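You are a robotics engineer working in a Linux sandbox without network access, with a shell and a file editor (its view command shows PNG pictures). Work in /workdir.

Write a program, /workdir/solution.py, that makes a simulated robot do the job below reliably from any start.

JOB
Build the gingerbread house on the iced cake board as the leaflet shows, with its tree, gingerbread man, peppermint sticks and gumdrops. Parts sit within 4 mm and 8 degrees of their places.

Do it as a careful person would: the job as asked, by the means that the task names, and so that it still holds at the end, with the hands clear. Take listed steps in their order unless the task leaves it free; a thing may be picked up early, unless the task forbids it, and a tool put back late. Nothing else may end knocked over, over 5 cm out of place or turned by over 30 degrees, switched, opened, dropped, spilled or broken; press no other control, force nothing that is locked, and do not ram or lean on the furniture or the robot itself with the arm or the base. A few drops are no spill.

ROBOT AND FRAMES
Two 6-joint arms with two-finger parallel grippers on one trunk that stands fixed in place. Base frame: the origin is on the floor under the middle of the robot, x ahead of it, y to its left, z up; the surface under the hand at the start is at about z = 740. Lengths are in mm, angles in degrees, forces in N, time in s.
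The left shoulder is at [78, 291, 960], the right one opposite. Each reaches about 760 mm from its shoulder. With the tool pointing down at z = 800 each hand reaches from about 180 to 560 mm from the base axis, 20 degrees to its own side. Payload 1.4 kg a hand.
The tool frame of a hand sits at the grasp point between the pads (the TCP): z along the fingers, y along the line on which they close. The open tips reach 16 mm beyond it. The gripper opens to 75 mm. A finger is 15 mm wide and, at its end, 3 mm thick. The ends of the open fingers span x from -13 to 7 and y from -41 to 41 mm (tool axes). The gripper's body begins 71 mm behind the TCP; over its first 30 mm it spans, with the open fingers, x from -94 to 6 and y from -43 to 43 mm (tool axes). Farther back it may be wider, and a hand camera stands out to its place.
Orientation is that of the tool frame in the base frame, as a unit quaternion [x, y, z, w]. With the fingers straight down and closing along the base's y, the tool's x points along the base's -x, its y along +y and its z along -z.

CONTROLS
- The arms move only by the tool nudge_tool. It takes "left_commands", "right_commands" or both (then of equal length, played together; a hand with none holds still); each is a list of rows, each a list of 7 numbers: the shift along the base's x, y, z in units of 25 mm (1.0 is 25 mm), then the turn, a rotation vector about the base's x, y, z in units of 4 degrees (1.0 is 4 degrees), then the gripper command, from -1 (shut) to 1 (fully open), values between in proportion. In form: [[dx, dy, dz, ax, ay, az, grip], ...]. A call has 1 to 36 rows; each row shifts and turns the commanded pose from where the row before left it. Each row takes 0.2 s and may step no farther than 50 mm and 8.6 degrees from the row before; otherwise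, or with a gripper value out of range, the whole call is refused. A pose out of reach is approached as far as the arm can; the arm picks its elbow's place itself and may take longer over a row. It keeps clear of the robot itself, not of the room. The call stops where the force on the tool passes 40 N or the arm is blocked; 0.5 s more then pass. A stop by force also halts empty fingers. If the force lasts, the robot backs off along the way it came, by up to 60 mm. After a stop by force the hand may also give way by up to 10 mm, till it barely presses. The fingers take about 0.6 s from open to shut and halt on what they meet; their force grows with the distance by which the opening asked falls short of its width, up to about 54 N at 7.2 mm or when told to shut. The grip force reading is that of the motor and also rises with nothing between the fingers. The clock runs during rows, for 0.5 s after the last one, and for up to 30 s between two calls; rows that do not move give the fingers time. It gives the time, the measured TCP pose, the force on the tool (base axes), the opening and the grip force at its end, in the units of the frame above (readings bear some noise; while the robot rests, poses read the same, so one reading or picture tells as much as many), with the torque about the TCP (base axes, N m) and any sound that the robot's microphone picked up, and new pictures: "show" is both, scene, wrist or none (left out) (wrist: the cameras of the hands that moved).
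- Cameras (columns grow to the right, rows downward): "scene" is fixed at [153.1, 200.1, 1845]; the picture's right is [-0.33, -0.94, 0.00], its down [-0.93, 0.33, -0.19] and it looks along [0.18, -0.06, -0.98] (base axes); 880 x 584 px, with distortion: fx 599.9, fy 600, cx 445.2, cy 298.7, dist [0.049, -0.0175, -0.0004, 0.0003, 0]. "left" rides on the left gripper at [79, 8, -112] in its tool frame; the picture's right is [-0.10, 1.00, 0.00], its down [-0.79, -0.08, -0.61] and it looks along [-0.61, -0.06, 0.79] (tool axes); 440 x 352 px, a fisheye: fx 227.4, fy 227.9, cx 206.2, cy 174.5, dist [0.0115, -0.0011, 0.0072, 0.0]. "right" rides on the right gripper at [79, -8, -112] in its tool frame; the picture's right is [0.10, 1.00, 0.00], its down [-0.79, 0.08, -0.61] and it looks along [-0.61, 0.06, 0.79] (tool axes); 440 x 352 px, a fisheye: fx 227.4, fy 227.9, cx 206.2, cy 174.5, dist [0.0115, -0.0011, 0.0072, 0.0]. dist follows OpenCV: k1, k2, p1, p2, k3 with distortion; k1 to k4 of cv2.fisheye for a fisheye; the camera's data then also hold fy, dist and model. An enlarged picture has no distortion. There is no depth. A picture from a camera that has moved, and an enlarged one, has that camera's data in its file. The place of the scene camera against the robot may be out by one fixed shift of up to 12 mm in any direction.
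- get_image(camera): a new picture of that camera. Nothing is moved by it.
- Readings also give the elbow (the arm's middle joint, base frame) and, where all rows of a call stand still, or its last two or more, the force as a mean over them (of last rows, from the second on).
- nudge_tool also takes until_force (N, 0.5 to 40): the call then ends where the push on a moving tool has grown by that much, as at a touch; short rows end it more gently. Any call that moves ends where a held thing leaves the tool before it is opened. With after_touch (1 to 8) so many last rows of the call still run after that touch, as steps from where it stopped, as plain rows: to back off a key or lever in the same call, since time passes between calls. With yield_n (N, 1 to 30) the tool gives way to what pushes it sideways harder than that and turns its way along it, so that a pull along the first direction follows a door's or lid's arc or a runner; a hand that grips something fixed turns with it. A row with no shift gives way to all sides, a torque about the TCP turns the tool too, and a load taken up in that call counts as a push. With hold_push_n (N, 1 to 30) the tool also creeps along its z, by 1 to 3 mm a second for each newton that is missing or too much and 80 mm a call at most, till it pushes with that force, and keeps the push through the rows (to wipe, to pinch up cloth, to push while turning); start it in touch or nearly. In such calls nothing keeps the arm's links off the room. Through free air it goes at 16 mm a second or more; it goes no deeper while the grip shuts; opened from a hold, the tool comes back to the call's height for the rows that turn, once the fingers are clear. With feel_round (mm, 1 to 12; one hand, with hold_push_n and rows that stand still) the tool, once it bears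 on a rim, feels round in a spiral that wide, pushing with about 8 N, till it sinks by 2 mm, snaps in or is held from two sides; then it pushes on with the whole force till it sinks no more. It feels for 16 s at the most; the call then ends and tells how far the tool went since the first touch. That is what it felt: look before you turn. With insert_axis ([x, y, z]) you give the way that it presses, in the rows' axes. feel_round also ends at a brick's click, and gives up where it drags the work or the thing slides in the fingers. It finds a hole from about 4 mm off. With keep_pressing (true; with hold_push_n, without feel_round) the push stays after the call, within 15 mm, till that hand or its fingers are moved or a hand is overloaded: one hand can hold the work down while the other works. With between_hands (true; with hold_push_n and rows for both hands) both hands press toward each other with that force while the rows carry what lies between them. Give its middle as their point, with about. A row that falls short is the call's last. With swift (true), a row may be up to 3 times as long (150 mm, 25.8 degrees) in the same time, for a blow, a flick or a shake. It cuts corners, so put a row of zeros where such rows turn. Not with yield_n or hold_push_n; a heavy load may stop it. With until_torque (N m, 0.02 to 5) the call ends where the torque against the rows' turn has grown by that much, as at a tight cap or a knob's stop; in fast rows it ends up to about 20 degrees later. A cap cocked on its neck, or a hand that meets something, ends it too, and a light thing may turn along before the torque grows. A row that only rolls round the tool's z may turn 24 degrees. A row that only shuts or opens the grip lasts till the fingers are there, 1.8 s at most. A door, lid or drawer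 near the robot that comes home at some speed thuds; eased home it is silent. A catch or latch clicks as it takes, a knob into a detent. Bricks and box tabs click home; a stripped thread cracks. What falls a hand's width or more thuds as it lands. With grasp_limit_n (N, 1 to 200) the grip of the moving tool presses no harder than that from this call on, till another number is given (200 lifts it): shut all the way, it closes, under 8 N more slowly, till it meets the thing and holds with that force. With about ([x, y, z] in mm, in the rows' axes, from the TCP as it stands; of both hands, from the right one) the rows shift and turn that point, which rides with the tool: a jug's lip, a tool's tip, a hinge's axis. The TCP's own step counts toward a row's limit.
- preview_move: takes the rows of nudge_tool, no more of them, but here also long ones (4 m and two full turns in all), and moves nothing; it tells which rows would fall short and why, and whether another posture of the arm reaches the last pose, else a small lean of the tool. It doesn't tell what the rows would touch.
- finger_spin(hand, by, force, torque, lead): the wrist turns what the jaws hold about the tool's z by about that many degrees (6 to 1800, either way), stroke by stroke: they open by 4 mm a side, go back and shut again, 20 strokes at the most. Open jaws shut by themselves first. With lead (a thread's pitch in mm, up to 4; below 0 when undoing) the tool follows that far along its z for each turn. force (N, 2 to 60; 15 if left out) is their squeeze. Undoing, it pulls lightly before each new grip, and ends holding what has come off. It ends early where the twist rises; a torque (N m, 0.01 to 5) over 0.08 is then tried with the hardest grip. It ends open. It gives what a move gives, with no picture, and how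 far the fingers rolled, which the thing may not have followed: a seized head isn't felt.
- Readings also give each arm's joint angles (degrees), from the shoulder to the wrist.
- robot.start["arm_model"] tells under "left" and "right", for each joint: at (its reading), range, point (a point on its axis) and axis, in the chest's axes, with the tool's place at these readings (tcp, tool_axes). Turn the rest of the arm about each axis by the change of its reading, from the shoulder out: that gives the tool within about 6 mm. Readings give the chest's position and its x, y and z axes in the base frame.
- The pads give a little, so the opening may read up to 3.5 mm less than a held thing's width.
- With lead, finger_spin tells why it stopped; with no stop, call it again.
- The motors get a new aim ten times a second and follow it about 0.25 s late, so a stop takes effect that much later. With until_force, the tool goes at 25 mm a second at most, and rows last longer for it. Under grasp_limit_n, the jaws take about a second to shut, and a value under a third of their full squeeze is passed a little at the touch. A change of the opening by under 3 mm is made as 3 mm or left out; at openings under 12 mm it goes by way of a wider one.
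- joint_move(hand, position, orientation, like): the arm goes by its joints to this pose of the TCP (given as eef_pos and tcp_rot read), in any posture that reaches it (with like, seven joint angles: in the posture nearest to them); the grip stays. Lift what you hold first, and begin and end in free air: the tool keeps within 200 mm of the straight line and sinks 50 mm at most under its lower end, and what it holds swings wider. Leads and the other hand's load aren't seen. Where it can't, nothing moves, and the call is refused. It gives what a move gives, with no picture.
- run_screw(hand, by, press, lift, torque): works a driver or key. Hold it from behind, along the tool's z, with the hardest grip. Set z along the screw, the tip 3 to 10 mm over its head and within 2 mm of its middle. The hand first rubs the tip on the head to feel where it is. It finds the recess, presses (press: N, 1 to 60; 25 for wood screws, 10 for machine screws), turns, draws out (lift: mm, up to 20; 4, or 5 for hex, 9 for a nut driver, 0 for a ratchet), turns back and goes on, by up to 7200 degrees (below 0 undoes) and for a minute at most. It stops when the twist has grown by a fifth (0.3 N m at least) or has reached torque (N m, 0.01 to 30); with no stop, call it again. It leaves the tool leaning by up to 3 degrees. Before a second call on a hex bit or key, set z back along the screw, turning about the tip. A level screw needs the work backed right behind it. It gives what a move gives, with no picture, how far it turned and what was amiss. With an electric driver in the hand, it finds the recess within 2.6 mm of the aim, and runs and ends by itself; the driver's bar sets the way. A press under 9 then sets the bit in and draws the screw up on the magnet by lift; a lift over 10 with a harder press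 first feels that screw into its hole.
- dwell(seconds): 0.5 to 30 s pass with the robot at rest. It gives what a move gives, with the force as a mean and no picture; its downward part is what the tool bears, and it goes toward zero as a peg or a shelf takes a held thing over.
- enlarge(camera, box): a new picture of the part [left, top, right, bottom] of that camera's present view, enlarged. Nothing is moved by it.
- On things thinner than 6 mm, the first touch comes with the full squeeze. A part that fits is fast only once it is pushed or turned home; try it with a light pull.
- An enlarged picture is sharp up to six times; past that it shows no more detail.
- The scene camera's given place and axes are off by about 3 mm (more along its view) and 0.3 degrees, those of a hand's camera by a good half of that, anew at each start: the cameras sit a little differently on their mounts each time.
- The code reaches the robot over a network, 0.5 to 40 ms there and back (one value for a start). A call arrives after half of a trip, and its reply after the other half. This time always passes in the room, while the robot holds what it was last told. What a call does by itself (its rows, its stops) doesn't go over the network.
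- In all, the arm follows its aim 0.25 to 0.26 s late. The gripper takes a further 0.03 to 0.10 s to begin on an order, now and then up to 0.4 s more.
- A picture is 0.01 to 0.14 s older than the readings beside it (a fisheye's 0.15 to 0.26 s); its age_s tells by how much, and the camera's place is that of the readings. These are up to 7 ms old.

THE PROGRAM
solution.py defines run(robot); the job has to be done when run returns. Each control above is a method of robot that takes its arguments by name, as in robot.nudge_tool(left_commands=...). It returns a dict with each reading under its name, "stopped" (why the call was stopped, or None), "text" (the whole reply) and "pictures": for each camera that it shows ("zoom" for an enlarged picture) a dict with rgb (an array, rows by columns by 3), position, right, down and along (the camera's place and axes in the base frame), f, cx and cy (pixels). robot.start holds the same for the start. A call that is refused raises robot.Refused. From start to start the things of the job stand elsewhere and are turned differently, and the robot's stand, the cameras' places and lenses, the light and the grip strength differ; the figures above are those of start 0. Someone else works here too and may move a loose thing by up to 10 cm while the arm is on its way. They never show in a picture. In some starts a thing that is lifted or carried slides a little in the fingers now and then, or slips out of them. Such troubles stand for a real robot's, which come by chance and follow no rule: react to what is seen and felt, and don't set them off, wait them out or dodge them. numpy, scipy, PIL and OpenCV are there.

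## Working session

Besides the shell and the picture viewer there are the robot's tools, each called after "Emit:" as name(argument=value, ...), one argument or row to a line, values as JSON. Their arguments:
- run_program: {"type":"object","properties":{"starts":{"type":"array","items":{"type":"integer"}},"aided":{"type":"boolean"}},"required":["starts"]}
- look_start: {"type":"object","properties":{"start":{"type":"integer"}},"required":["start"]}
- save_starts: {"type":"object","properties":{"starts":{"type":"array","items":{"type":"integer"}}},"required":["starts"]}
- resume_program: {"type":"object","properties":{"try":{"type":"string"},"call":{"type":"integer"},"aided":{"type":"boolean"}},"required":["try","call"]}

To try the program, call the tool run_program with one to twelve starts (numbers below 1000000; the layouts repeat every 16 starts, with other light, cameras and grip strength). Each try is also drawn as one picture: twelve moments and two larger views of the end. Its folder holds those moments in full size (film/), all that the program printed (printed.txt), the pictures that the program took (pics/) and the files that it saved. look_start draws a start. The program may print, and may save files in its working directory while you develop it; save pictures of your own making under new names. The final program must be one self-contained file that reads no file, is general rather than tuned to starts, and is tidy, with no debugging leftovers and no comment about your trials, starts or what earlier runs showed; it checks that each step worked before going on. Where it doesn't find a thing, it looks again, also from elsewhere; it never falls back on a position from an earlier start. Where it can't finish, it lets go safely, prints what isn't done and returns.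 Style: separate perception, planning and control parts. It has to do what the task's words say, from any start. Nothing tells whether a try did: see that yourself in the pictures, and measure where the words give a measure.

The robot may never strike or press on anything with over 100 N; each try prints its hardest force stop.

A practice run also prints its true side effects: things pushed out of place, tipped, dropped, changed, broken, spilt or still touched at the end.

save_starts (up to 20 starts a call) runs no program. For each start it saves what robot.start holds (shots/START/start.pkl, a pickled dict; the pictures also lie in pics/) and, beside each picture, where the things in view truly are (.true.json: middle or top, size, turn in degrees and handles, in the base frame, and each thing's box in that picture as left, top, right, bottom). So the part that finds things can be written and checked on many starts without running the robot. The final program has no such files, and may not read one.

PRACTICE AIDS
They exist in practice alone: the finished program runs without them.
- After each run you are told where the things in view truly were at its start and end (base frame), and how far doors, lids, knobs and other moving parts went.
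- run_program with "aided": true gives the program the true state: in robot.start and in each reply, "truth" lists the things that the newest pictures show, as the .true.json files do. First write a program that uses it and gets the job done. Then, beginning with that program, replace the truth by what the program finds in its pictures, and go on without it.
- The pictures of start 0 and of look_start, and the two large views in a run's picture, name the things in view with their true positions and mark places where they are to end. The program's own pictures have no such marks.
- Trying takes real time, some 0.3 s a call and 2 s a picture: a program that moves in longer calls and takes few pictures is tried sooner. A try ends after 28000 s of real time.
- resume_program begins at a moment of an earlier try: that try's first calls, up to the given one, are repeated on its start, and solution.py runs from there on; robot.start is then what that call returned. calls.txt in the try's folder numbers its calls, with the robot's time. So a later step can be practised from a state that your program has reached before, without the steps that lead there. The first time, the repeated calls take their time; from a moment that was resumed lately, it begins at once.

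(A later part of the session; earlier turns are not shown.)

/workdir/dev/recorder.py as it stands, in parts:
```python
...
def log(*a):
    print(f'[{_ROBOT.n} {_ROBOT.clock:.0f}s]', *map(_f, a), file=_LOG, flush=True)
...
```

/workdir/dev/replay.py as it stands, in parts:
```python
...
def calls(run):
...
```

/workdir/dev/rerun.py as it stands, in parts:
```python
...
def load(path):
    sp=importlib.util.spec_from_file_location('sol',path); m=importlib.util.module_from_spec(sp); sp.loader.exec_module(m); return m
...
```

```bash
cd /workdir/runs && grep -v "creep" 053_start107/log.txt | grep "PLAN\|TROUBLE\|SET\|STATE\|GIVEN\|RESYNC\|INTERR\|search\|found" | cut -c1-220
```

```text
[79 182s] STATE 79 cpu 112.02
[79 182s] PLAN wall left 1.00 0 20.00 [0.4 0.0 -0.9 -3.0 0.0 57.3] 
[136 249s]   SET wall [-0.1 -2.5 -0.3 -1.5 0.0 -0.1] (225,0.83) TRUE ([0.8 -0.3 0.0],0,0)
[138 255s] STATE 138 cpu 121.99
[138 255s] PLAN wall left 0.50 0 20.00 [0.2 0.0 -1.0 -1.2 0.0 48.9] 
[197 318s]   SET wall [0.2 -0.9 -1.0 -1.0 0.2 0.6] (159,0.74) TRUE ([0.9 0.1 0.0],0,0)
[199 324s] STATE 199 cpu 131.41
[199 324s] PLAN door left 4.70 0 20.00 [0.0 0.6 -0.8 -0.0 -4.0 37.7] 
[223 349s] TROUBLE Lost lost sight of the narrow rack
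[228 359s] PLAN door left 4.80 0 20.00 [0.0 0.5 -0.9 -0.0 -3.5 38.1] 
[316 456s]   SET door [-0.9 3.2 -0.3 -3.2 0.7 0.2] (56,0.90) TRUE ([-0.0 2.9 0.0],0,8)
[319 461s]   SET door [-0.9 3.2 -0.5 -3.6 0.8 -0.1] (56,0.85) TRUE ([-0.0 2.9 0.0],0,8)
[319 461s] TROUBLE Trouble the door is off its place
[322 466s] PLAN door right 5.20 0 20.00 [-0.0 -0.1 -1.0 0.0 0.6 39.0] 
[393 546s]   SET door [-0.2 1.2 -0.5 2.0 0.9 -0.7] (73,0.97) TRUE ([0.8 -1.1 0.0],0,0)
[395 553s] STATE 395 cpu 169.37
[395 553s] PLAN window gable left 0.70 0 20.00 [0.3 0.0 -1.0 -1.8 0.0 90.8] 
[474 632s]   SET window gable [0.4 -0.1 0.2 -0.3 -0.5 0.8] (124,0.89) TRUE ([-0.1 0.5 -0.5],1,0)
[476 638s] STATE 476 cpu 178.53
[476 638s] PLAN doorway gable left 1.50 0 20.00 [0.6 0.0 -0.8 -4.0 0.0 87.7] 
[555 711s]   SET doorway gable [0.9 1.0 -0.6 -0.3 -0.7 -0.1] (93,0.73) TRUE ([-0.7 1.2 -0.5],1,0)
[557 718s] STATE 557 cpu 189.02
[557 718s] PLAN roof right 2.80 0 20.00 [0.3 -0.5 -0.8 -2.0 3.5 21.7] 
[627 803s]   SET roof [0.3 -2.0 -1.0 -1.0 0.4 1.3] (232,0.97) TRUE ([1.2 -1.8 -1.4],2,38)
[629 810s] STATE 629 cpu 207.50
[629 810s] PLAN roof right 0.70 0 20.00 [0.0 0.0 -1.0 -0.0 -0.0 23.0] 
[749 924s] TROUBLE Trouble there is no room for the right arm
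[784 978s] PLAN roof right 0.70 0 20.00 [-0.0 -0.1 -1.0 0.0 0.6 23.0] 
[891 1082s]   SET roof [3.2 0.8 -0.4 -1.2 1.0 0.4] (259,0.91) TRUE ([-0.2 -1.0 -2.5],0,38)
[893 1089s] STATE 893 cpu 273.31
[893 1089s] PLAN lower tree half left 0.40 0 20.00 [-0.1 0.0 -1.0 11.6 -0.0 70.0] 
[950 1156s]   SET lower tree half [-0.5 -0.7 0.8 0.6 0.3 0.0] (166,0.87) TRUE ([-0.7 -1.6 0.0],0,0)
[952 1163s] STATE 952 cpu 282.89
[952 1163s] PLAN chimney right 0.50 0 20.00 [-0.0 -0.3 -1.0 0.0 1.8 45.8] 
[1007 1226s]   SET chimney [-0.5 0.4 1.5 -0.6 1.1 1.3] (72,0.75) TRUE ([4.5 2.5 0.7],0,3)
[1009 1232s] STATE 1009 cpu 292.88
[1009 1232s] PLAN man left 5.60 0 20.00 [-0.0 0.0 -1.0 0.0 -0.0 51.0] RELAY
[1063 1308s] PLAN man right 2.20 0 20.00 [0.6 0.0 -0.8 -4.5 0.0 39.4] 
[1064 1314s] RESYNC left [1.7 -1.1 0.9 0.2 0.7 1.4]
[1133 1432s]   SET man [0.1 -0.2 0.9 2.0 -0.6 -0.2] (25,0.24) TRUE ([52.5 0.0 -7.8],0,126)
[1135 1432s]   SET man [0.7 0.9 2.5 33.4 0.2 0.1] (5,0.05) TRUE ([52.5 0.0 -7.8],0,126)
[1137 1432s]   SET man [-0.2 -0.6 2.3 -34.0 -0.0 0.1] (8,0.15) TRUE ([52.5 0.0 -7.8],0,126)
[1140 1453s]   SET man [0.7 -0.3 1.2 -0.5 0.4 0.3] (36,0.32) TRUE ([52.5 0.0 -7.8],0,126)
[1142 1453s]   SET man [0.2 0.9 2.5 33.4 0.2 -0.1] (8,0.07) TRUE ([52.5 0.0 -7.8],0,126)
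[1144 1453s]   SET man [-0.0 -0.7 2.3 -34.0 -0.1 0.2] (6,0.12) TRUE ([52.5 0.0 -7.8],0,126)
[1147 1478s]   SET man [0.5 -0.4 0.9 -0.7 -0.0 0.2] (36,0.31) TRUE ([52.5 0.0 -7.8],0,126)
[1149 1478s]   SET man [-0.3 1.1 2.8 32.3 -0.1 -0.8] (9,0.08) TRUE ([52.5 0.0 -7.8],0,126)
[1151 1478s]   SET man [-0.0 0.5 1.8 -34.0 -0.1 -0.3] (7,0.16) TRUE ([52.5 0.0 -7.8],0,126)
[1154 1501s]   SET man [0.4 -0.3 1.1 -0.5 -0.1 0.1] (39,0.29) TRUE ([52.5 0.0 -7.8],0,126)
[1156 1501s]   SET man [0.3 1.0 2.5 33.3 0.3 -0.1] (13,0.11) TRUE ([52.5 0.0 -7.8],0,126)
[1158 1501s]   SET man [0.1 -0.6 2.3 -34.6 0.1 0.2] (8,0.11) TRUE ([52.5 0.0 -7.8],0,126)
[1159 1522s] TROUBLE Fallen lost sight of the man
[1162 1527s] GIVEN UP the man has fallen flat
[1163 1528s] STATE 1163 cpu 429.46
[1163 1528s] PLAN upper tree half left 1.90 0 20.00 [0.0 0.0 -1.0 18.0 0.0 48.0] 
[1310 1684s]   SET upper tree half [0.9 -0.9 1.7 -3.4 -2.1 -0.1] (27,0.27) TRUE ([-20.2 5.1 -2.0],-1,32)
[1312 1684s]   SET upper tree half [0.4 1.2 2.6 32.3 1.0 -0.4] (6,0.09) TRUE ([-19.2 5.1 -2.0],-1,31)
[1314 1684s]   SET upper tree half [1.1 -0.8 2.3 -34.9 0.5 1.1] (17,0.15) TRUE ([-19.2 5.1 -2.0],-1,31)
[1317 1706s]   SET upper tree half [0.3 -0.6 1.9 -2.5 -2.1 -0.6] (19,0.21) TRUE ([-19.2 4.1 -2.0],-1,31)
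[1319 1706s]   SET upper tree half [0.1 0.8 2.5 32.5 1.0 0.3] (15,0.18) TRUE ([-19.2 4.1 -2.0],0,31)
[1321 1706s]   SET upper tree half [-0.7 -0.7 2.3 -33.9 -0.4 1.2] (16,0.13) TRUE ([-19.2 4.1 -2.0],0,31)
[1324 1725s]   SET upper tree half [1.0 -0.7 1.9 -2.0 -2.0 -0.8] (23,0.29) TRUE ([-19.2 4.1 -2.0],0,31)
[1326 1725s]   SET upper tree half [-0.2 0.0 2.0 33.2 -1.0 0.5] (13,0.17) TRUE ([-19.2 4.1 -2.0],0,31)
[1328 1725s]   SET upper tree half [3.1 -3.5 3.6 -31.4 2.7 2.2] (11,0.12) TRUE ([-19.2 4.1 -2.0],0,31)
[1331 1746s]   SET upper tree half [0.9 -1.0 1.8 -2.4 -1.8 -0.6] (21,0.22) TRUE ([-19.2 4.1 -2.0],0,31)
[1333 1746s]   SET upper tree half [0.8 0.5 2.4 32.9 1.7 0.7] (15,0.16) TRUE ([-19.2 4.1 -2.0],0,31)
[1335 1746s]   SET upper tree half [1.3 -0.9 2.5 -33.7 1.4 1.0] (26,0.22) TRUE ([-19.2 4.1 -2.0],-1,31)
[1336 1767s] TROUBLE Fallen lost sight of the upper tree half
[1339 1772s] GIVEN UP the upper tree half has fallen flat
[1340 1773s] STATE 1340 cpu 551.14
[1340 1773s] PLAN yellow gumdrop right 5.90 0 20.00 [0.6 0.4 -0.7 -4.3 -2.5 18.4] 
[1397 1846s]   SET yellow gumdrop [-0.8 1.0 0.6 0.4 -0.9 -0.5] (30,1.00) TRUE ([255.1 -376.1 -9.5],42,0)
[1399 1852s] STATE 1399 cpu 563.19
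[1399 1852s] PLAN green gumdrop right 6.30 0 20.00 [-0.3 -0.4 -0.9 1.8 3.0 19.6] 
[1419 1883s] INTERRUPTED right stopped in row 6 (right hand): the held thing left the tool; the commanded pose is now the measured one ()
[1419 1883s] TROUBLE Stopped stopped in row 6 (right hand): the held thing left the tool; the commanded pose is now the measured one
[1432 1912s] PLAN green gumdrop right 5.90 0 20.00 [-0.5 0.0 -0.9 3.5 -0.0 19.6] 
[1486 1986s]   SET green gumdrop [-1.7 -0.8 0.5 0.1 0.9 -0.1] (39,0.91) TRUE ([-0.8 -1.2 -0.5],-6,0)
[1488 1993s] STATE 1488 cpu 582.61
[1488 1993s] PLAN red gumdrop right 5.60 0 20.00 [0.7 0.0 -0.7 -4.9 0.0 18.4] RELAY
[1548 2095s] PLAN red gumdrop left 3.40 0 20.00 [-0.2 0.1 -1.0 1.6 -0.9 20.3] 
[1599 2168s]   SET red gumdrop [-1.3 1.0 1.1 0.3 0.7 -0.1] (39,0.95) TRUE ([-1.4 0.3 -0.5],-22,0)
[1601 2175s] STATE 1601 cpu 632.92
[1601 2175s] PLAN stick right 5.00 0 20.00 [-0.3 0.1 -0.9 2.3 -0.6 54.6] 
[1677 2268s]   SET stick [0.5 0.7 1.0 -0.2 -0.4 -0.1] (64,0.74) TRUE ([-1.7 0.7 0.0],-1,0)
[1679 2275s] STATE 1679 cpu 650.24
[1679 2275s] PLAN stick right 1.80 0 20.00 [-0.4 0.2 -0.9 2.6 -1.5 54.3] 
[1754 2360s]   SET stick [-0.9 -0.1 -1.8 -0.9 2.5 -0.2] (41,0.89) TRUE ([-0.5 0.5 0.0],-22,0)
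```

```bash
cd /workdir/dev && cat > /tmp/st.py <<'EOF'
import pickle,glob,re,sys
import numpy as np
rows=[]
for d in sorted(glob.glob('/workdir/runs/0[45]*_start*')):
    try: L=open(d+'/log.txt').read().split('\n')
    except: continue
    ns=[];cur=None
    for l in L:
        if 'PLAN' in l: cur='stick' in l
        if cur and 'gripped' in l: ns.append(int(l[1:].split()[0]))
    if not ns: continue
    C={}
    try:
        f=open(d+'/calls.pkl','rb')
        while True:
            n,name,a,r=pickle.load(f); C[n]=(name,a,r)
    except Exception: pass
    for n in ns:
        if n not in C: continue
        name,a,r=C[n]; h='left' if 'left_commands' in a else 'right'
        prev=[k for k in sorted(C) if k<n and h+'_commands' in C[k][1]]
        p=C[prev[-1]]
        lim=next((C[k][1]['grasp_limit_n'] for k in prev[::-1] if 'grasp_limit_n' in C[k][1]),None)
        asks=[round((C[k][1][h+'_commands'][-1][6]+1)*37.5,1) for k in prev]
        last=asks[-1]; before=next((x for x in asks[::-1] if x!=last),None)
        rows.append((p[2][h+'_finger_gap'],last,before,lim,a.get('grasp_limit_n'),r[h+'_finger_gap'],r[h+'_finger_force'],round(r['clock']-p[2]['clock'],1),d[-12:]))
for r in sorted(rows,key=lambda r:(str(r[4]),r[3]==200,r[0])): print(*r)
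EOF
./py /tmp/st.py; cat ../runs/051*/printed.txt | head -40
```

```text
28.5 30.0 29.0 3 10 5.5 42.2 2.6 /048_start69
28.5 30.0 29.0 3 10 8.5 17.9 2.6 /048_start70
28.5 30.0 29.0 3 10 8.4 17.0 2.4 /050_start83
28.5 30.0 29.0 3 10 7.4 22.7 2.7 /050_start89
28.5 30.0 29.0 3 10 7.5 24.5 2.6 /050_start91
28.5 30.0 29.0 3 10 8.0 25.7 2.7 /050_start93
28.6 30.0 29.0 3 10 7.5 24.6 2.6 /047_start53
28.6 30.0 29.0 3 10 7.6 24.3 2.8 /048_start65
28.6 30.0 29.0 3 10 7.6 24.5 2.7 /048_start75
28.6 30.0 29.0 3 10 6.0 36.6 2.7 /048_start78
28.7 30.0 29.0 3 10 7.3 22.1 2.8 /047_start49
28.7 30.0 29.0 3 10 6.4 39.2 2.5 /050_start80
28.7 30.0 29.0 3 10 8.0 21.7 2.6 /050_start92
28.8 30.0 29.0 3 10 8.1 21.9 2.9 /047_start52
28.8 30.0 29.0 3 10 6.9 12.5 3.1 /050_start86
28.9 30.0 29.0 3 10 6.0 40.9 2.7 /050_start82
29.0 30.0 29.0 3 10 5.9 36.9 2.5 /048_start72
29.0 30.0 29.0 3 10 8.3 22.5 2.7 /048_start79
29.0 30.0 29.0 3 10 6.2 35.5 2.5 /050_start87
29.1 30.0 29.0 3 10 8.7 13.1 2.6 /048_start68
29.2 30.0 29.0 3 10 8.9 12.7 2.6 /050_start90
29.3 30.0 29.0 3 10 8.0 22.8 2.7 /047_start58
29.4 30.0 29.0 3 10 9.1 6.3 2.7 /048_start76
29.4 30.0 19.5 10 10 6.5 34.4 2.8 /048_start76
29.4 30.0 29.0 3 10 8.9 11.0 2.5 /050_start84
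29.5 30.0 19.5 10 10 9.0 9.2 2.5 /048_start70
29.5 30.0 19.5 10 10 9.0 9.8 2.7 /048_start75
29.6 30.0 19.5 10 10 6.8 33.2 2.7 /048_start76
29.6 30.0 19.5 10 10 9.1 8.6 2.5 /048_start78
29.7 30.0 19.5 10 10 7.7 27.6 2.7 /050_start92
29.9 30.0 19.5 10 10 6.5 37.2 2.7 /048_start76
29.9 30.0 19.5 10 10 7.3 9.1 2.7 /048_start76
29.9 30.0 19.5 10 10 9.0 6.3 2.6 /050_start84
30.0 30.0 75.0 None 10 8.4 12.4 2.7 /047_start58
30.0 30.0 19.5 10 10 6.0 39.7 2.7 /050_start82
30.0 30.0 19.5 10 10 7.8 24.1 2.7 /050_start86
30.0 30.0 45.5 5 10 9.2 8.0 2.6 /050_start90
30.0 30.0 19.5 10 10 9.1 7.0 2.5 /050_start93
30.1 30.0 30.1 10 10 9.0 6.0 2.4 /047_start52
30.2 30.0 19.5 10 10 7.6 25.2 2.7 /050_start80
30.3 30.0 30.3 10 10 8.7 11.6 2.7 /047_start51
30.3 30.0 19.5 10 10 8.5 13.0 2.7 /048_start69
30.3 30.0 19.5 10 10 7.4 25.7 2.6 /050_start89
30.4 30.0 30.4 10 10 8.6 12.9 2.7 /047_start49
30.4 30.0 30.4 10 10 8.7 10.4 2.7 /047_start53
30.4 30.0 19.5 10 10 7.0 24.2 2.8 /048_start65
30.4 30.0 19.5 10 10 7.7 23.7 2.7 /048_start72
30.4 30.0 19.5 10 10 8.8 7.8 2.9 /048_start76
30.4 30.0 19.5 10 10 6.8 22.5 3.0 /048_start76
30.4 30.0 19.5 10 10 8.9 10.7 2.7 /048_start79
30.4 30.0 19.5 10 10 8.7 9.6 2.7 /050_start83
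30.5 30.0 19.5 10 10 7.8 25.9 2.6 /050_start91
30.6 30.0 39.6 3 10 8.1 19.7 2.7 /047_start51
30.6 30.0 19.5 10 10 8.1 24.9 2.7 /048_start68
30.6 30.0 19.5 10 10 7.6 22.7 2.7 /050_start87
29.6 30.0 25.0 200 10 8.9 8.8 2.7 /053_start96
29.8 30.3 25.3 200 10 9.1 7.2 2.7 053_start100
29.8 30.3 25.3 200 10 9.0 7.3 2.6 053_start111
29.9 30.3 25.3 200 10 9.2 6.6 2.8 053_start110
29.9 30.3 25.3 200 10 6.0 39.9 2.7 /053_start98
30.0 30.3 25.3 200 10 8.6 12.7 2.8 053_start100
30.0 30.3 25.3 200 10 9.2 6.8 2.5 053_start104
30.0 30.3 25.3 200 10 7.4 26.1 2.7 053_start104
30.0 30.3 25.3 200 10 9.2 6.6 2.6 053_start107
30.0 30.3 25.3 200 10 7.8 25.9 2.5 053_start111
30.0 30.3 25.3 200 10 9.1 5.8 2.5 /053_start96
30.1 30.3 25.3 200 10 7.1 28.2 2.6 053_start101
30.1 30.3 25.3 200 10 7.8 26.7 2.7 053_start110
30.2 30.3 25.3 200 10 8.7 12.4 2.7 053_start103
30.4 30.3 25.3 200 10 7.5 25.0 2.7 053_start105
30.4 30.3 25.3 200 10 7.4 25.5 2.6 053_start109
30.4 30.3 25.3 200 10 7.7 25.7 2.6 053_start109
30.5 30.3 25.3 200 10 7.6 21.8 2.9 053_start103
30.5 30.3 25.3 200 10 7.4 22.9 2.8 053_start105
30.6 30.3 25.3 200 10 7.5 25.0 2.7 /053_start97
30.6 30.3 25.3 200 10 8.8 10.2 2.6 /053_start97
30.6 30.3 25.3 200 10 8.8 10.5 2.8 /053_start98
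30.7 30.3 25.3 200 10 7.1 27.9 2.9 053_start101
30.7 30.3 25.3 200 10 8.9 8.6 2.6 053_start107
CRASH <run_path>.Stopped: stopped in row 1 (right hand): the held thing left the tool; the commanded pose is now the measured one
CRASH <run_path>.Stopped: stopped in row 1 (right hand): the held thing left the tool; the commanded pose is now the measured one
CRASH <run_path>.Stopped: stopped in row 1 (right hand): the held thing left the tool; the commanded pose is now the measured one
```

```bash
cd /workdir/runs && grep -v "creep" 053_start107/log.txt | awk '/PLAN man left/{s=1} s' | head -62 | cut -c1-230
```

```text
[1009 1232s] PLAN man left 5.60 0 20.00 [-0.0 0.0 -1.0 0.0 -0.0 51.0] RELAY
[1012 1246s]   look man (247,0.93) (44,0.75) hand [0.2 -0.0 -3.6] thing [-1.1 -0.2 -0.0] 0.10
[1014 1248s]   look man (232,0.89) (50,0.76) hand [-0.2 -0.1 -3.8] thing [0.5 -0.4 -0.0] 0.10
[1014 1248s]   room 31.67
[1016 1251s]   look man (231,0.86) (55,0.71) hand [0.3 0.2 -0.8] thing [-0.2 0.1 -0.0] 0.20
[1016 1251s]   hover 10.00 [1.1 0.5 -0.6] [0.3 -0.1 0.1]
[1021 1254s]   look man (233,0.84) (57,0.68) hand [0.4 -0.5 -0.9] thing [-0.1 -0.1 -0.0] 0.00
[1021 1254s]   down [0.6 0.4 -0.9] 26.30 0.10
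[1022 1258s]   gripped 4.10 12.60
[1027 1262s]   lifted 4.10 13.30
[1028 1262s]   in hand (32,0.58) [-0.6 -0.2 -0.2 0.5 0.4 -0.2]
[1032 1278s]   board (((127,0.98),(54,0.92)),((158,0.96),(56,0.88))) part [1.5 0.3 3.7 0.6 0.3 -0.4] hands ((1.93,0.31),(4.19,0.79))
[1032 1278s]   room 55.01
[1035 1282s]   board (((133,0.94),(52,0.90)),((166,0.96),(60,0.86))) part [0.0 0.2 -0.2 0.2 0.2 -0.2] hands ((0.60,0.10),(1.10,0.06))
[1035 1282s]   hover 20.00 [20.2 20.2 20.0 20.0] off [0.2 0.8] place [0.2 -0.7 20.1 0.1 0.3 -0.2] TRUE None astray ()
[1040 1284s]   board (((122,0.88),(53,0.88)),((163,0.94),(60,0.94))) part [-0.1 0.0 -0.2 0.0 -0.1 -0.1] hands ((0.27,0.06),(0.76,0.11))
[1040 1284s]   moved 13.50 True [13.1 13.1 13.0 13.0] off [0.0 0.1] place [-0.0 -0.0 13.1 0.1 0.2 -0.2] TRUE None astray ()
[1045 1287s]   board (((121,0.97),(49,0.83)),((162,0.96),(41,0.84))) part [-0.1 -0.0 0.0 -0.0 0.1 0.2] hands ((0.59,0.14),(0.39,0.08))
[1045 1287s]   moved 4 True [4.9 4.9 4.8 4.8] off [0.1 0.4] place [-0.1 0.3 4.9 0.0 0.1 0.1] TRUE None astray ()
[1050 1290s]   board (((127,0.93),(47,0.80)),((155,0.97),(42,0.91))) part [0.1 -0.1 0.3 -0.0 0.3 0.1] hands ((0.87,0.06),(0.24,0.05))
[1050 1290s]   moved -1.00 True [0.4 0.3 0.6 0.6] off [0.9 0.1] place [0.8 -0.0 0.5 -0.1 -0.3 0.1] TRUE None astray ()
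[1063 1308s] PLAN man right 2.20 0 20.00 [0.6 0.0 -0.8 -4.5 0.0 39.4] 
[1064 1314s] RESYNC left [1.7 -1.1 0.9 0.2 0.7 1.4]
[1066 1322s]   look man (166,0.86) (67,0.82) hand [2.1 -0.1 2.3] thing [-0.9 -1.1 0.0] 0.50
[1068 1325s]   look man (174,0.82) (66,0.78) hand [2.0 -0.3 2.4] thing [0.2 -1.6 0.0] 0.10
[1068 1325s]   room 21.18
[1070 1327s]   look man (181,0.78) (72,0.72) hand [0.1 -0.2 0.5] thing [0.1 -0.1 0.0] 0.10
[1070 1327s]   hover 22.00 [0.1 -0.3 0.8] [0.1 -0.0 0.2]
[1078 1333s]   look man (166,0.68) (49,0.47) hand [-1.1 -0.2 -0.5] thing [0.1 -0.0 -0.0] 0.00
[1078 1333s]   down [-1.6 -0.5 -0.7] 24.80 0.10
[1079 1336s]   gripped 4.10 13.20
[1085 1342s]   lifted 4.10 12.80
[1086 1342s]   in hand (28,0.44) [0.6 -0.3 0.2 0.1 0.3 0.5]
[1091 1362s]     scattered 12 0.65 0.34
[1091 1362s]   board (((259,0.80),(20,0.44)),((183,0.81),(7,0.21))) part [6.3 0.1 -5.5 -0.2 0.8 -0.1] hands ((5.44,1.17),(4.67,1.13))
[1091 1362s]   room 9.56
[1094 1372s]     scattered 12 0.30 0.30
[1094 1372s]   board (((236,0.81),(22,0.42)),((214,0.94),(5,0.13))) part [-0.2 0.0 0.6 -0.0 0.0 -0.1] hands ((1.88,0.33),(1.79,0.73))
[1094 1372s]   hover 19.50 [22.0 22.0 22.3 22.2] off [1.9 0.6] place [1.9 -0.5 22.1 -0.4 -0.3 -0.1] TRUE ([-8.5 0.1 30.2],-1,1) astray ()
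[1100 1381s]     scattered 12 0.32 0.32
[1100 1381s]   board (((219,0.82),(23,0.43)),((197,0.91),(5,0.14))) part [-0.1 -0.0 0.6 -0.1 -0.0 -0.0] hands ((1.32,0.12),(0.99,0.36))
[1100 1381s]   moved 13.00 True [13.4 13.4 13.3 13.3] off [1.5 0.3] place [1.5 0.2 13.4 -0.1 0.0 -0.4] TRUE ([-9.5 1.2 21.2],-1,1) astray ()
[1106 1389s]     scattered 12 0.30 0.33
[1106 1389s]   board (((186,0.79),(19,0.42)),((184,0.82),(6,0.20))) part [-0.2 0.0 -0.0 0.0 -0.3 -0.0] hands ((0.34,0.11),(0.62,0.24))
[1106 1389s]   moved 3.50 True [3.2 3.1 2.9 2.9] off [0.2 0.6] place [-0.1 -0.4 3.0 -0.4 0.3 -0.5] TRUE ([-10.5 0.2 10.2],-1,0) astray ()
[1110 1397s]     scattered 12 0.35 0.37
[1110 1397s]   board (((173,0.77),(19,0.49)),((178,0.80),(5,0.19))) part [-0.1 0.0 0.1 0.1 -0.1 -0.1] hands ((0.73,0.12),(0.18,0.08))
[1110 1397s]   moved -1.00 False [1.0 1.0 0.8 0.8] off [0.3 0.7] place [0.2 -0.4 0.9 -0.2 0.2 -0.8] TRUE ([-10.5 0.2 8.2],-1,1) astray ()
[1114 1404s]     scattered 12 0.18 0.29
[1114 1404s]   board (((176,0.77),(27,0.40)),((182,0.81),(0,0.00))) part [-0.0 0.4 -0.0 -2.8 0.0 -0.1] hands ((2.10,0.17),(0.70,0.14))
[1114 1404s]   steady -0.88 -3.03 TRUE ([52.5 0.0 -7.8],0,126)
[1117 1411s]     scattered 12 0.34 0.33
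[1117 1411s]   board (((187,0.77),(32,0.46)),((179,0.82),(0,0.00))) part [0.0 0.1 -0.0 1.8 0.0 0.6] hands ((1.41,0.24),(1.14,0.05))
[1117 1411s]   steady -2.65 -1.26 TRUE ([52.5 0.0 -7.8],0,126)
[1120 1417s]     scattered 12 0.17 0.18
[1120 1417s]   board (((184,0.77),(14,0.25)),((182,0.80),(0,0.00))) part [0.0 -0.2 -0.0 1.8 -0.0 0.2] hands ((2.71,0.48),(0.12,0.02))
[1120 1417s]   steady 1.82 0.51 TRUE ([52.5 0.0 -7.8],0,126)
[1133 1432s]     scattered 12 0.14 0.24
[1133 1432s]   board (((270,0.82),(25,0.39)),((182,0.83),(0,0.00))) part [-0.4 0.6 -0.2 1.8 -0.5 -0.1] hands ((0.76,0.51),(0.16,0.06))
[1133 1432s]   SET man [0.1 -0.2 0.9 2.0 -0.6 -0.2] (25,0.24) TRUE ([52.5 0.0 -7.8],0,126)
[1135 1432s]     scattered 12 0.05 0.05
[1135 1432s]   board (((225,0.80),(4,0.06)),((183,0.86),(1,0.02))) part [0.7 1.0 -0.1 -0.6 0.2 -0.0] hands ((0.84,0.10),(0.28,0.17))
```

```bash
cd /workdir/runs && ls -d 039* 051* 052*; for d in 051_start*; do echo == $d; grep -v "creep\|look\|hover\|room" $d/log.txt | tail -42 | cut -c1-140; done | head -120; sed -n '/^def run/,/development only/p' $(ls -d 051_start* | head -1)/solution.py | tail -45
```

```text
039_start55
051_start55
051_start72
051_start76
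051_start78
051_start80
051_start82
051_start87
051_start89
052_start55
052_start69
052_start72
052_start76
052_start78
052_start80
052_start82
052_start87
052_start89
052_start92
== 051_start55
[279 407s] G A 14.54 14.70 0 12 3 4.90 12.90 1.70
[281 410s] G A 15.71 16.00 0 3 3 5.20 5.90 1.70
[283 412s] G B 13.83 14.10 6.50 10 1 6.40 0.00 0.90
[285 415s] G A 12.94 13.40 0 3 3 5.00 5.80 2.00
[287 417s] G A 12.73 13.20 0 8 1 4.80 11.60 1.60
[289 420s] G B 19.70 19.70 7.50 20 1 7.60 0.20 1.30
[291 422s] G A 18.99 18.60 0 6 1 4.90 8.80 2.00
[293 426s] G A 19.68 19.90 0 9 3 4.80 10.90 2.40
[295 427s] G B 15.83 15.80 9.00 10 1 9.70 0.00 0.90
[297 430s] G A 16.27 16.70 0 8 1 4.80 12.20 1.30
[299 433s] G A 18.21 17.80 0 10 3 4.80 12.40 2.20
[301 435s] G B 16.92 16.80 6.50 200 1 7.60 0.10 1.00
[303 438s] G A 18.57 18.50 0 12 1 4.80 13.50 2.00
[305 441s] G A 16.76 16.70 0 12 1 4.80 14.10 2.30
[307 443s] G B 17.78 17.60 9.00 20 1 10.20 0.10 0.90
[309 446s] G A 13.43 13.20 0 12 1 4.60 13.00 1.60
[311 449s] G A 20.81 20.60 0 12 1 4.60 12.50 2.30
[325 466s]   down [0.2 0.3 0.4]
[327 469s] G C 14.00 16.00 0 10 1 7.70 19.80 1.10
[329 471s] G C 15.00 14.70 0 10 1 6.40 28.40 1.10
[331 473s] G C 16.00 15.50 0 10 1 6.60 20.50 1.10
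[333 475s] G C 14.00 13.60 0 10 1 6.60 21.70 1.10
[335 477s] G C 15.00 14.60 0 10 1 7.00 10.50 1.30
[337 479s] G C 16.00 16.00 0 10 1 5.60 51.40 1.30
[339 482s] G C 14.00 14.00 0 10 1 5.00 13.10 1.90
[341 485s] G C 15.00 15.00 0 10 1 5.00 12.00 1.60
[343 487s] G C 16.00 16.00 0 10 1 5.20 7.20 1.40
[345 490s] G C 14.00 14.10 0 10 1 5.00 13.30 1.60
[347 492s] G C 15.00 15.00 0 10 1 5.00 12.20 1.60
[349 494s] G C 16.00 16.00 0 10 1 5.20 7.30 1.30
[351 497s] G C 14.00 14.10 0 10 1 5.00 13.20 1.60
[353 500s] G C 15.00 15.00 0 10 1 4.90 13.40 1.80
[355 502s] G C 16.00 16.00 0 10 1 5.00 8.80 1.10
[357 504s] G C 14.00 14.10 0 10 1 4.90 13.20 1.80
[359 507s] G C 15.00 14.80 0 10 1 5.00 12.40 1.70
[361 510s] G C 16.00 16.00 0 10 1 4.80 12.80 1.80
[363 513s] G C 14.00 14.70 0 10 1 4.80 12.50 1.80
[365 515s] G C 15.00 14.70 0 10 1 4.80 12.80 1.70
[367 518s] G C 16.00 15.70 0 10 1 4.80 13.20 2.20
[369 521s] G C 14.00 14.70 0 10 1 4.80 12.80 1.70
[371 524s] G C 15.00 14.70 0 10 1 4.80 12.30 1.80
[373 526s] G C 16.00 15.70 0 10 1 4.80 10.40 1.20
== 051_start72
[78 142s] seek roof ((0.96,364,-190,155,2)) 1
[78 142s] seek chimney ((1.00,498,-438,133,2),(0.56,501,-433,161,2)) 2
[78 142s] seek stick holder ((1.00,488,-222,82,2)) 1
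[78 142s] seek red gumdrop ((1.00,474,-309,0,2)) 1
[78 142s] seek green gumdrop ((1.00,556,-260,0,2)) 1
[78 142s] seek yellow gumdrop ((1.00,300,-59,0,2)) 1
[79 160s] STATE 79 cpu 31.76
[90 175s]   down [-0.4 0.2 0.2]
[92 177s] G A 15.24 15.00 0 6 3 9.10 6.40 1.30
[94 179s] G A 13.09 12.90 0 9 1 7.30 26.40 1.00
[96 181s] G B 15.11 15.40 6.50 200 1 8.00 7.40 0.70
[98 182s] G A 13.13 12.90 0 3 1 8.80 3.00 0.90
[100 185s] G A 16.97 16.40 0 10 1 7.70 13.50 1.10
[102 186s] G B 20.97 20.60 9.00 200 1 9.40 0.10 0.70
[104 188s] G A 14.94 15.40 0 8 3 8.00 8.00 1.50
[106 190s] G A 12.64 12.90 0 12 3 7.30 18.90 1.30
[108 192s] G B 17.08 17.50 7.50 20 1 8.00 6.00 1.10
[110 194s] G A 13.35 12.90 0 3 1 8.80 2.30 1.00
[112 196s] G A 13.27 13.60 0 3 1 7.30 24.70 1.10
[114 198s] G B 15.27 15.40 9.00 20 1 8.80 0.50 0.90
[116 200s] G A 15.81 15.70 0 9 1 7.30 23.90 1.10
[118 202s] G A 15.98 16.40 0 6 1 7.00 28.10 1.30
[120 204s] G B 14.02 14.00 6.50 10 1 7.70 9.20 0.90
[122 206s] G A 15.25 15.70 0 8 1 7.00 25.10 1.10
[124 208s] G A 17.98 18.20 0 10 1 6.60 31.80 1.30
[126 210s] INTERRUPTED right stopped in row 1 (right hand): the held thing left the tool; the commanded pose is now the measured one ()
Traceback (most recent call last):
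  File "solution.py", line 2876, in run
    try: _run(_ROBOT)
         ~~~~^^^^^^^^
  File "solution.py", line 2749, in run
    else: trial("B", start, float(rng.choice([9.0, 8.4, 7.5, 6.5])), int(rng.choice([200, 10, 20])), 1)
          ~~~~~^^^^^^^^^^^^^^^^^^^^^^^^^^^^^^^^^^^^^^^^^^^^^^^^^^^^^^^^^^^^^^^^^^^^^^^^^^^^^^^^^^^^^^^^
  File "solution.py", line 2744, in trial
    arm.grip(ask, rows, grasp_limit_n=limit)
    ~~~~~~~~^^^^^^^^^^^^^^^^^^^^^^^^^^^^^^^^
  File "solution.py", line 1141, in grip
    self._send([self.aim] * rows, **options)
    ~~~~~~~~~~^^^^^^^^^^^^^^^^^^^^^^^^^^^^^^
  File "solution.py", line 1036, in _send
    raise Stopped(reply["stopped"]) if reply["stopped"] else FellShort(f"the {self.hand} arm does not reach")
<run_path>.Stopped: stopped in row 1 (right hand): the held thing left the tool; the commanded pose is now the measured one
== 051_start76
[124 212s] G A 16.20 15.90 0 3 1 6.00 33.80 1.30
[126 214s] G B 15.22 15.10 7.50 10 1 8.30 0.10 1.00
[128 216s] G A 17.81 18.20 0 12 1 6.20 25.50 1.30
[130 218s] G A 16.00 16.40 0 8 1 6.80 11.30 1.30
[132 220s] G B 19.76 19.80 6.50 20 1 6.20 34.60 1.10
[134 223s] G A 20.96 21.10 0 12 1 6.50 17.20 1.90
[136 226s] G A 14.21 14.60 0 12 3 6.00 35.90 1.50
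[138 228s] G B 14.56 14.00 9.00 10 1 11.20 0.00 1.50
[140 230s] G A 15.56 15.10 0 9 1 6.50 19.00 1.10
[142 232s] G A 18.99 19.50 0 9 1 6.50 20.40 1.70
[144 234s] G B 16.40 16.40 7.50 200 1 7.30 3.00 0.90
[146 237s] G A 17.97 18.20 0 9 1 6.20 24.60 1.50
[148 239s] G A 14.05 14.30 0 9 3 6.80 10.80 1.50
[150 241s] G B 12.99 12.70 9.00 20 1 9.60 0.00 1.20
[152 244s] G A 15.49 15.60 0 3 3 7.30 1.60 1.50
[154 246s] G A 12.91 12.50 0 3 3 6.20 23.50 1.50
[156 248s] G B 18.45 18.20 9.00 10 1 8.60 0.10 1.00
[158 250s] G A 12.95 12.70 0 9 1 6.50 18.50 1.10
[160 252s] G A 19.39 19.50 0 12 1 7.00 9.20 1.50
[162 254s] G B 19.26 19.00 8.40 10 1 9.90 0.10 1.10
[164 257s] G A 18.64 19.00 0 10 3 6.20 32.30 1.90
[166 260s] G A 18.30 18.20 0 10 1 6.20 26.10 1.30
[168 261s] G B 17.62 17.40 7.50 200 1 7.30 3.60 0.90
[170 264s] G A 12.73 13.30 0 8 3 6.20 26.70 1.60
[172 266s] G A 15.68 15.30 0 6 1 6.20 26.20 1.30
[174 268s] INTERRUPTED right stopped in row 1 (right hand): the held thing left the tool; the commanded pose is now the measured one ()
Traceback (most recent call last):
  File "solution.py", line 2876, in run
    try: _run(_ROBOT)
         ~~~~^^^^^^^^
  File "solution.py", line 2749, in run
    else: trial("B", start, float(rng.choice([9.0, 8.4, 7.5, 6.5])), int(rng.choice([200, 10, 20])), 1)
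          ~~~~~^^^^^^^^^^^^^^^^^^^^^^^^^^^^^^^^^^^^^^^^^^^^^^^^^^^^^^^^^^^^^^^^^^^^^^^^^^^^^^^^^^^^^^^^


def _onto(scene, part):
    step = [s for g in _leaflet_() for s in g if s.name == "stick"][0]
    transfer = plan_transfer(scene, part, step)
    arm = transfer.arm
    height = hover_over(scene, transfer, 0.4)
    arm.creep(transfer.pick_pose(height), transfer.pick_pose())
    look_at_loose(scene, arm, part, 1, 1, 0.3)
    log("  down", pose_twist(inverse(transfer.pick_pose()) @ arm.tool.world)[:3])
    return arm
_leaflet_ = leaflet
def run(robot):
    scene = Scene([Arm(robot, h) for h in ("left", "right")]); survey(scene)
    checkpoint(scene)
    rng = np.random.default_rng(int(robot.start["left_eef_pos"][0] * 10))
    sticks = scene.loose("stick")
    arm = _onto(scene, sticks[0])
    def trial(tag, start, ask, limit, rows):
        arm.grip(start, 1); g0, t0 = arm.gap, robot.clock
        arm.grip(ask, rows, grasp_limit_n=limit)
        log("G", tag, start, g0, ask, limit, rows, arm.gap, arm.squeeze, robot.clock - t0)
    for i in range(110):
        start = float(rng.uniform(12.6, 21))
        if i % 3 < 2: trial("A", start, 0, int(rng.choice([3, 6, 8, 9, 10, 12])), int(rng.choice([1, 1, 3])))
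        else: trial("B", start, float(rng.choice([9.0, 8.4, 7.5, 6.5])), int(rng.choice([200, 10, 20])), 1)
    arm.grip(25, 1); back_off(arm)
    arm = _onto(scene, sticks[1])
    for i in range(24):
        trial("C", 14.0 + i % 3, 0, 10, 1)
    arm.grip(25, 1); back_off(arm)


# ---------------- development only ----------------
def run(robot):
    global _LOG, _ROBOT
    np.set_printoptions(suppress=True, precision=2, linewidth=200)
    _ROBOT = _Recorder(robot); _LOG = open('log.txt', 'w')
    _resume(_ROBOT)
    try: _run(_ROBOT)
    except Exception:
        _tb.print_exc(file=_LOG); _LOG.flush(); print("CRASH", _tb.format_exc().splitlines()[-1])
```

```bash
cd /workdir/runs && for d in 039_start*; do echo == $d; grep -v "creep\|look\|hover\|room" $d/log.txt | tail -30 | cut -c1-140; done | head -70; sed -n '/^def run/,/development only/p' $(ls -d 039_start* | head -1)/solution.py | tail -32
```

```text
== 039_start55
[238 367s] STICK limit 18 from 30 6.0/27.3 6.0/26.9 6.0/26.2
[242 372s] STICK limit 18 from 20 5.7/16.8 5.7/16.9 5.7/16.7
[246 377s] STICK limit 18 from 14 5.3/17.6 5.3/17.6 5.3/17.0
[258 387s] STICK ask 10 13 10.4/0.0 10.4/0.0 15 10.4/0.0 10.4/0.1 20 10.4/0.0 10.4/0.0
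[270 398s] STICK ask 9.50 13 8.7/0.0 8.7/0.1 15 9.2/0.2 9.2/0.0 20 8.7/0.1 8.7/0.1
[282 408s] STICK ask 9 13 9.4/0.1 9.4/0.0 15 8.8/0.1 8.8/0.1 20 9.7/0.0 9.7/0.1
[294 419s] STICK ask 8.50 13 9.2/0.1 9.2/0.0 15 8.4/0.1 8.4/0.1 20 8.7/0.0 8.7/0.1
[306 429s] STICK ask 8 13 7.4/0.0 7.4/0.1 15 8.8/0.1 8.8/0.1 20 7.6/0.0 7.6/0.1
[318 440s] STICK ask 7.50 13 7.3/0.0 7.3/0.1 15 6.7/1.0 6.7/1.1 20 7.4/0.0 7.4/0.1
[330 451s] STICK ask 7 13 6.9/0.0 6.9/0.2 15 7.6/0.0 7.6/0.0 20 7.0/0.0 7.0/0.1
[342 461s] STICK ask 6.50 13 6.4/2.3 6.4/2.4 15 6.9/0.0 6.9/0.1 20 6.4/2.8 6.4/2.9
[358 482s] DOWN lower tree half left 35.20
[374 506s] TREE ask 35.50 3.20 35.6/1.2 35.6/1.2 4.50 35.6/1.4 35.6/1.0 6.20 35.7/0.9 35.7/1.0 9 35.8/0.4 35.8/0.1
[377 509s] CRASH 35 35.10 2.40 stopped in row 1 (left hand): the held thing left the tool; the commanded pose is now the measured one
[377 509s] T crash
[393 528s] DOWN door left 29.80
[409 542s] DOOR ask 30 3.20 30.2/0.1 30.2/0.1 3.20 30.2/0.0 30.2/0.0 4.50 30.2/0.0 30.2/0.1 6.20 30.2/0.1 30.2/0.1
[425 557s] DOOR ask 29.70 3.20 30.2/0.1 30.2/0.0 3.20 30.2/0.0 30.2/0.1 4.50 30.2/0.1 30.2/0.1 6.20 30.2/0.0 30.2/0.1
[432 564s] CRASH 29.40 29.50 0.00 None
Traceback (most recent call last):
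  File "solution.py", line 2546, in run
    try: _run(_ROBOT)
         ~~~~^^^^^^^^
  File "solution.py", line 2423, in run
    g(arm, ask + up + 4, 1, grasp_limit_n=200); g(arm, ask + up); out += [up, g(arm, ask), g(arm, ask)]
                                                                              ~^^^^^^^^^^
  File "solution.py", line 2391, in g
    if "crash" in r["text"] or r["stopped"]: log("CRASH", ask, arm.gap, arm.squeeze, r["stopped"]); raise Trouble("crash")
                                                                                                    ^^^^^^^^^^^^^^^^^^^^^^
<run_path>.Trouble: crash
            out = []
            for first in (13, 15, 20):
                g(arm, first + 4, 1, grasp_limit_n=200); g(arm, first); out += [first, g(arm, ask), g(arm, ask)]
            log("STICK ask", ask, *out)
        away(arm, t)
    except Trouble as e: log("T", e)
    try:
        arm, t = down("lower tree half")
        for ask in (35.5, 35, 34.6, 34.2, 33.8, 33.4, 33, 32.5):
            out = []
            for up in (3.2, 4.5, 6.2, 9):
                g(arm, ask + up + 4, 1, grasp_limit_n=200); g(arm, ask + up); out += [up, g(arm, ask), g(arm, ask)]
            log("TREE ask", ask, *out)
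        away(arm, t)
    except Trouble as e: log("T", e); away(arm, t)
    arm, t = down("door")
    for ask in (30, 29.7, 29.4, 29.1, 28.8, 28.5, 28.2, 27.9):
        out = []
        for up in (3.2, 3.2, 4.5, 6.2):
            g(arm, ask + up + 4, 1, grasp_limit_n=200); g(arm, ask + up); out += [up, g(arm, ask), g(arm, ask)]
        log("DOOR ask", ask, *out)


# ---------------- development only ----------------
def run(robot):
    global _LOG, _ROBOT
    np.set_printoptions(suppress=True, precision=2, linewidth=200)
    _ROBOT = _Recorder(robot); _LOG = open('log.txt', 'w')
    _resume(_ROBOT)
    try: _run(_ROBOT)
    except Exception:
        _tb.print_exc(file=_LOG); _LOG.flush(); print("CRASH", _tb.format_exc().splitlines()[-1])
```

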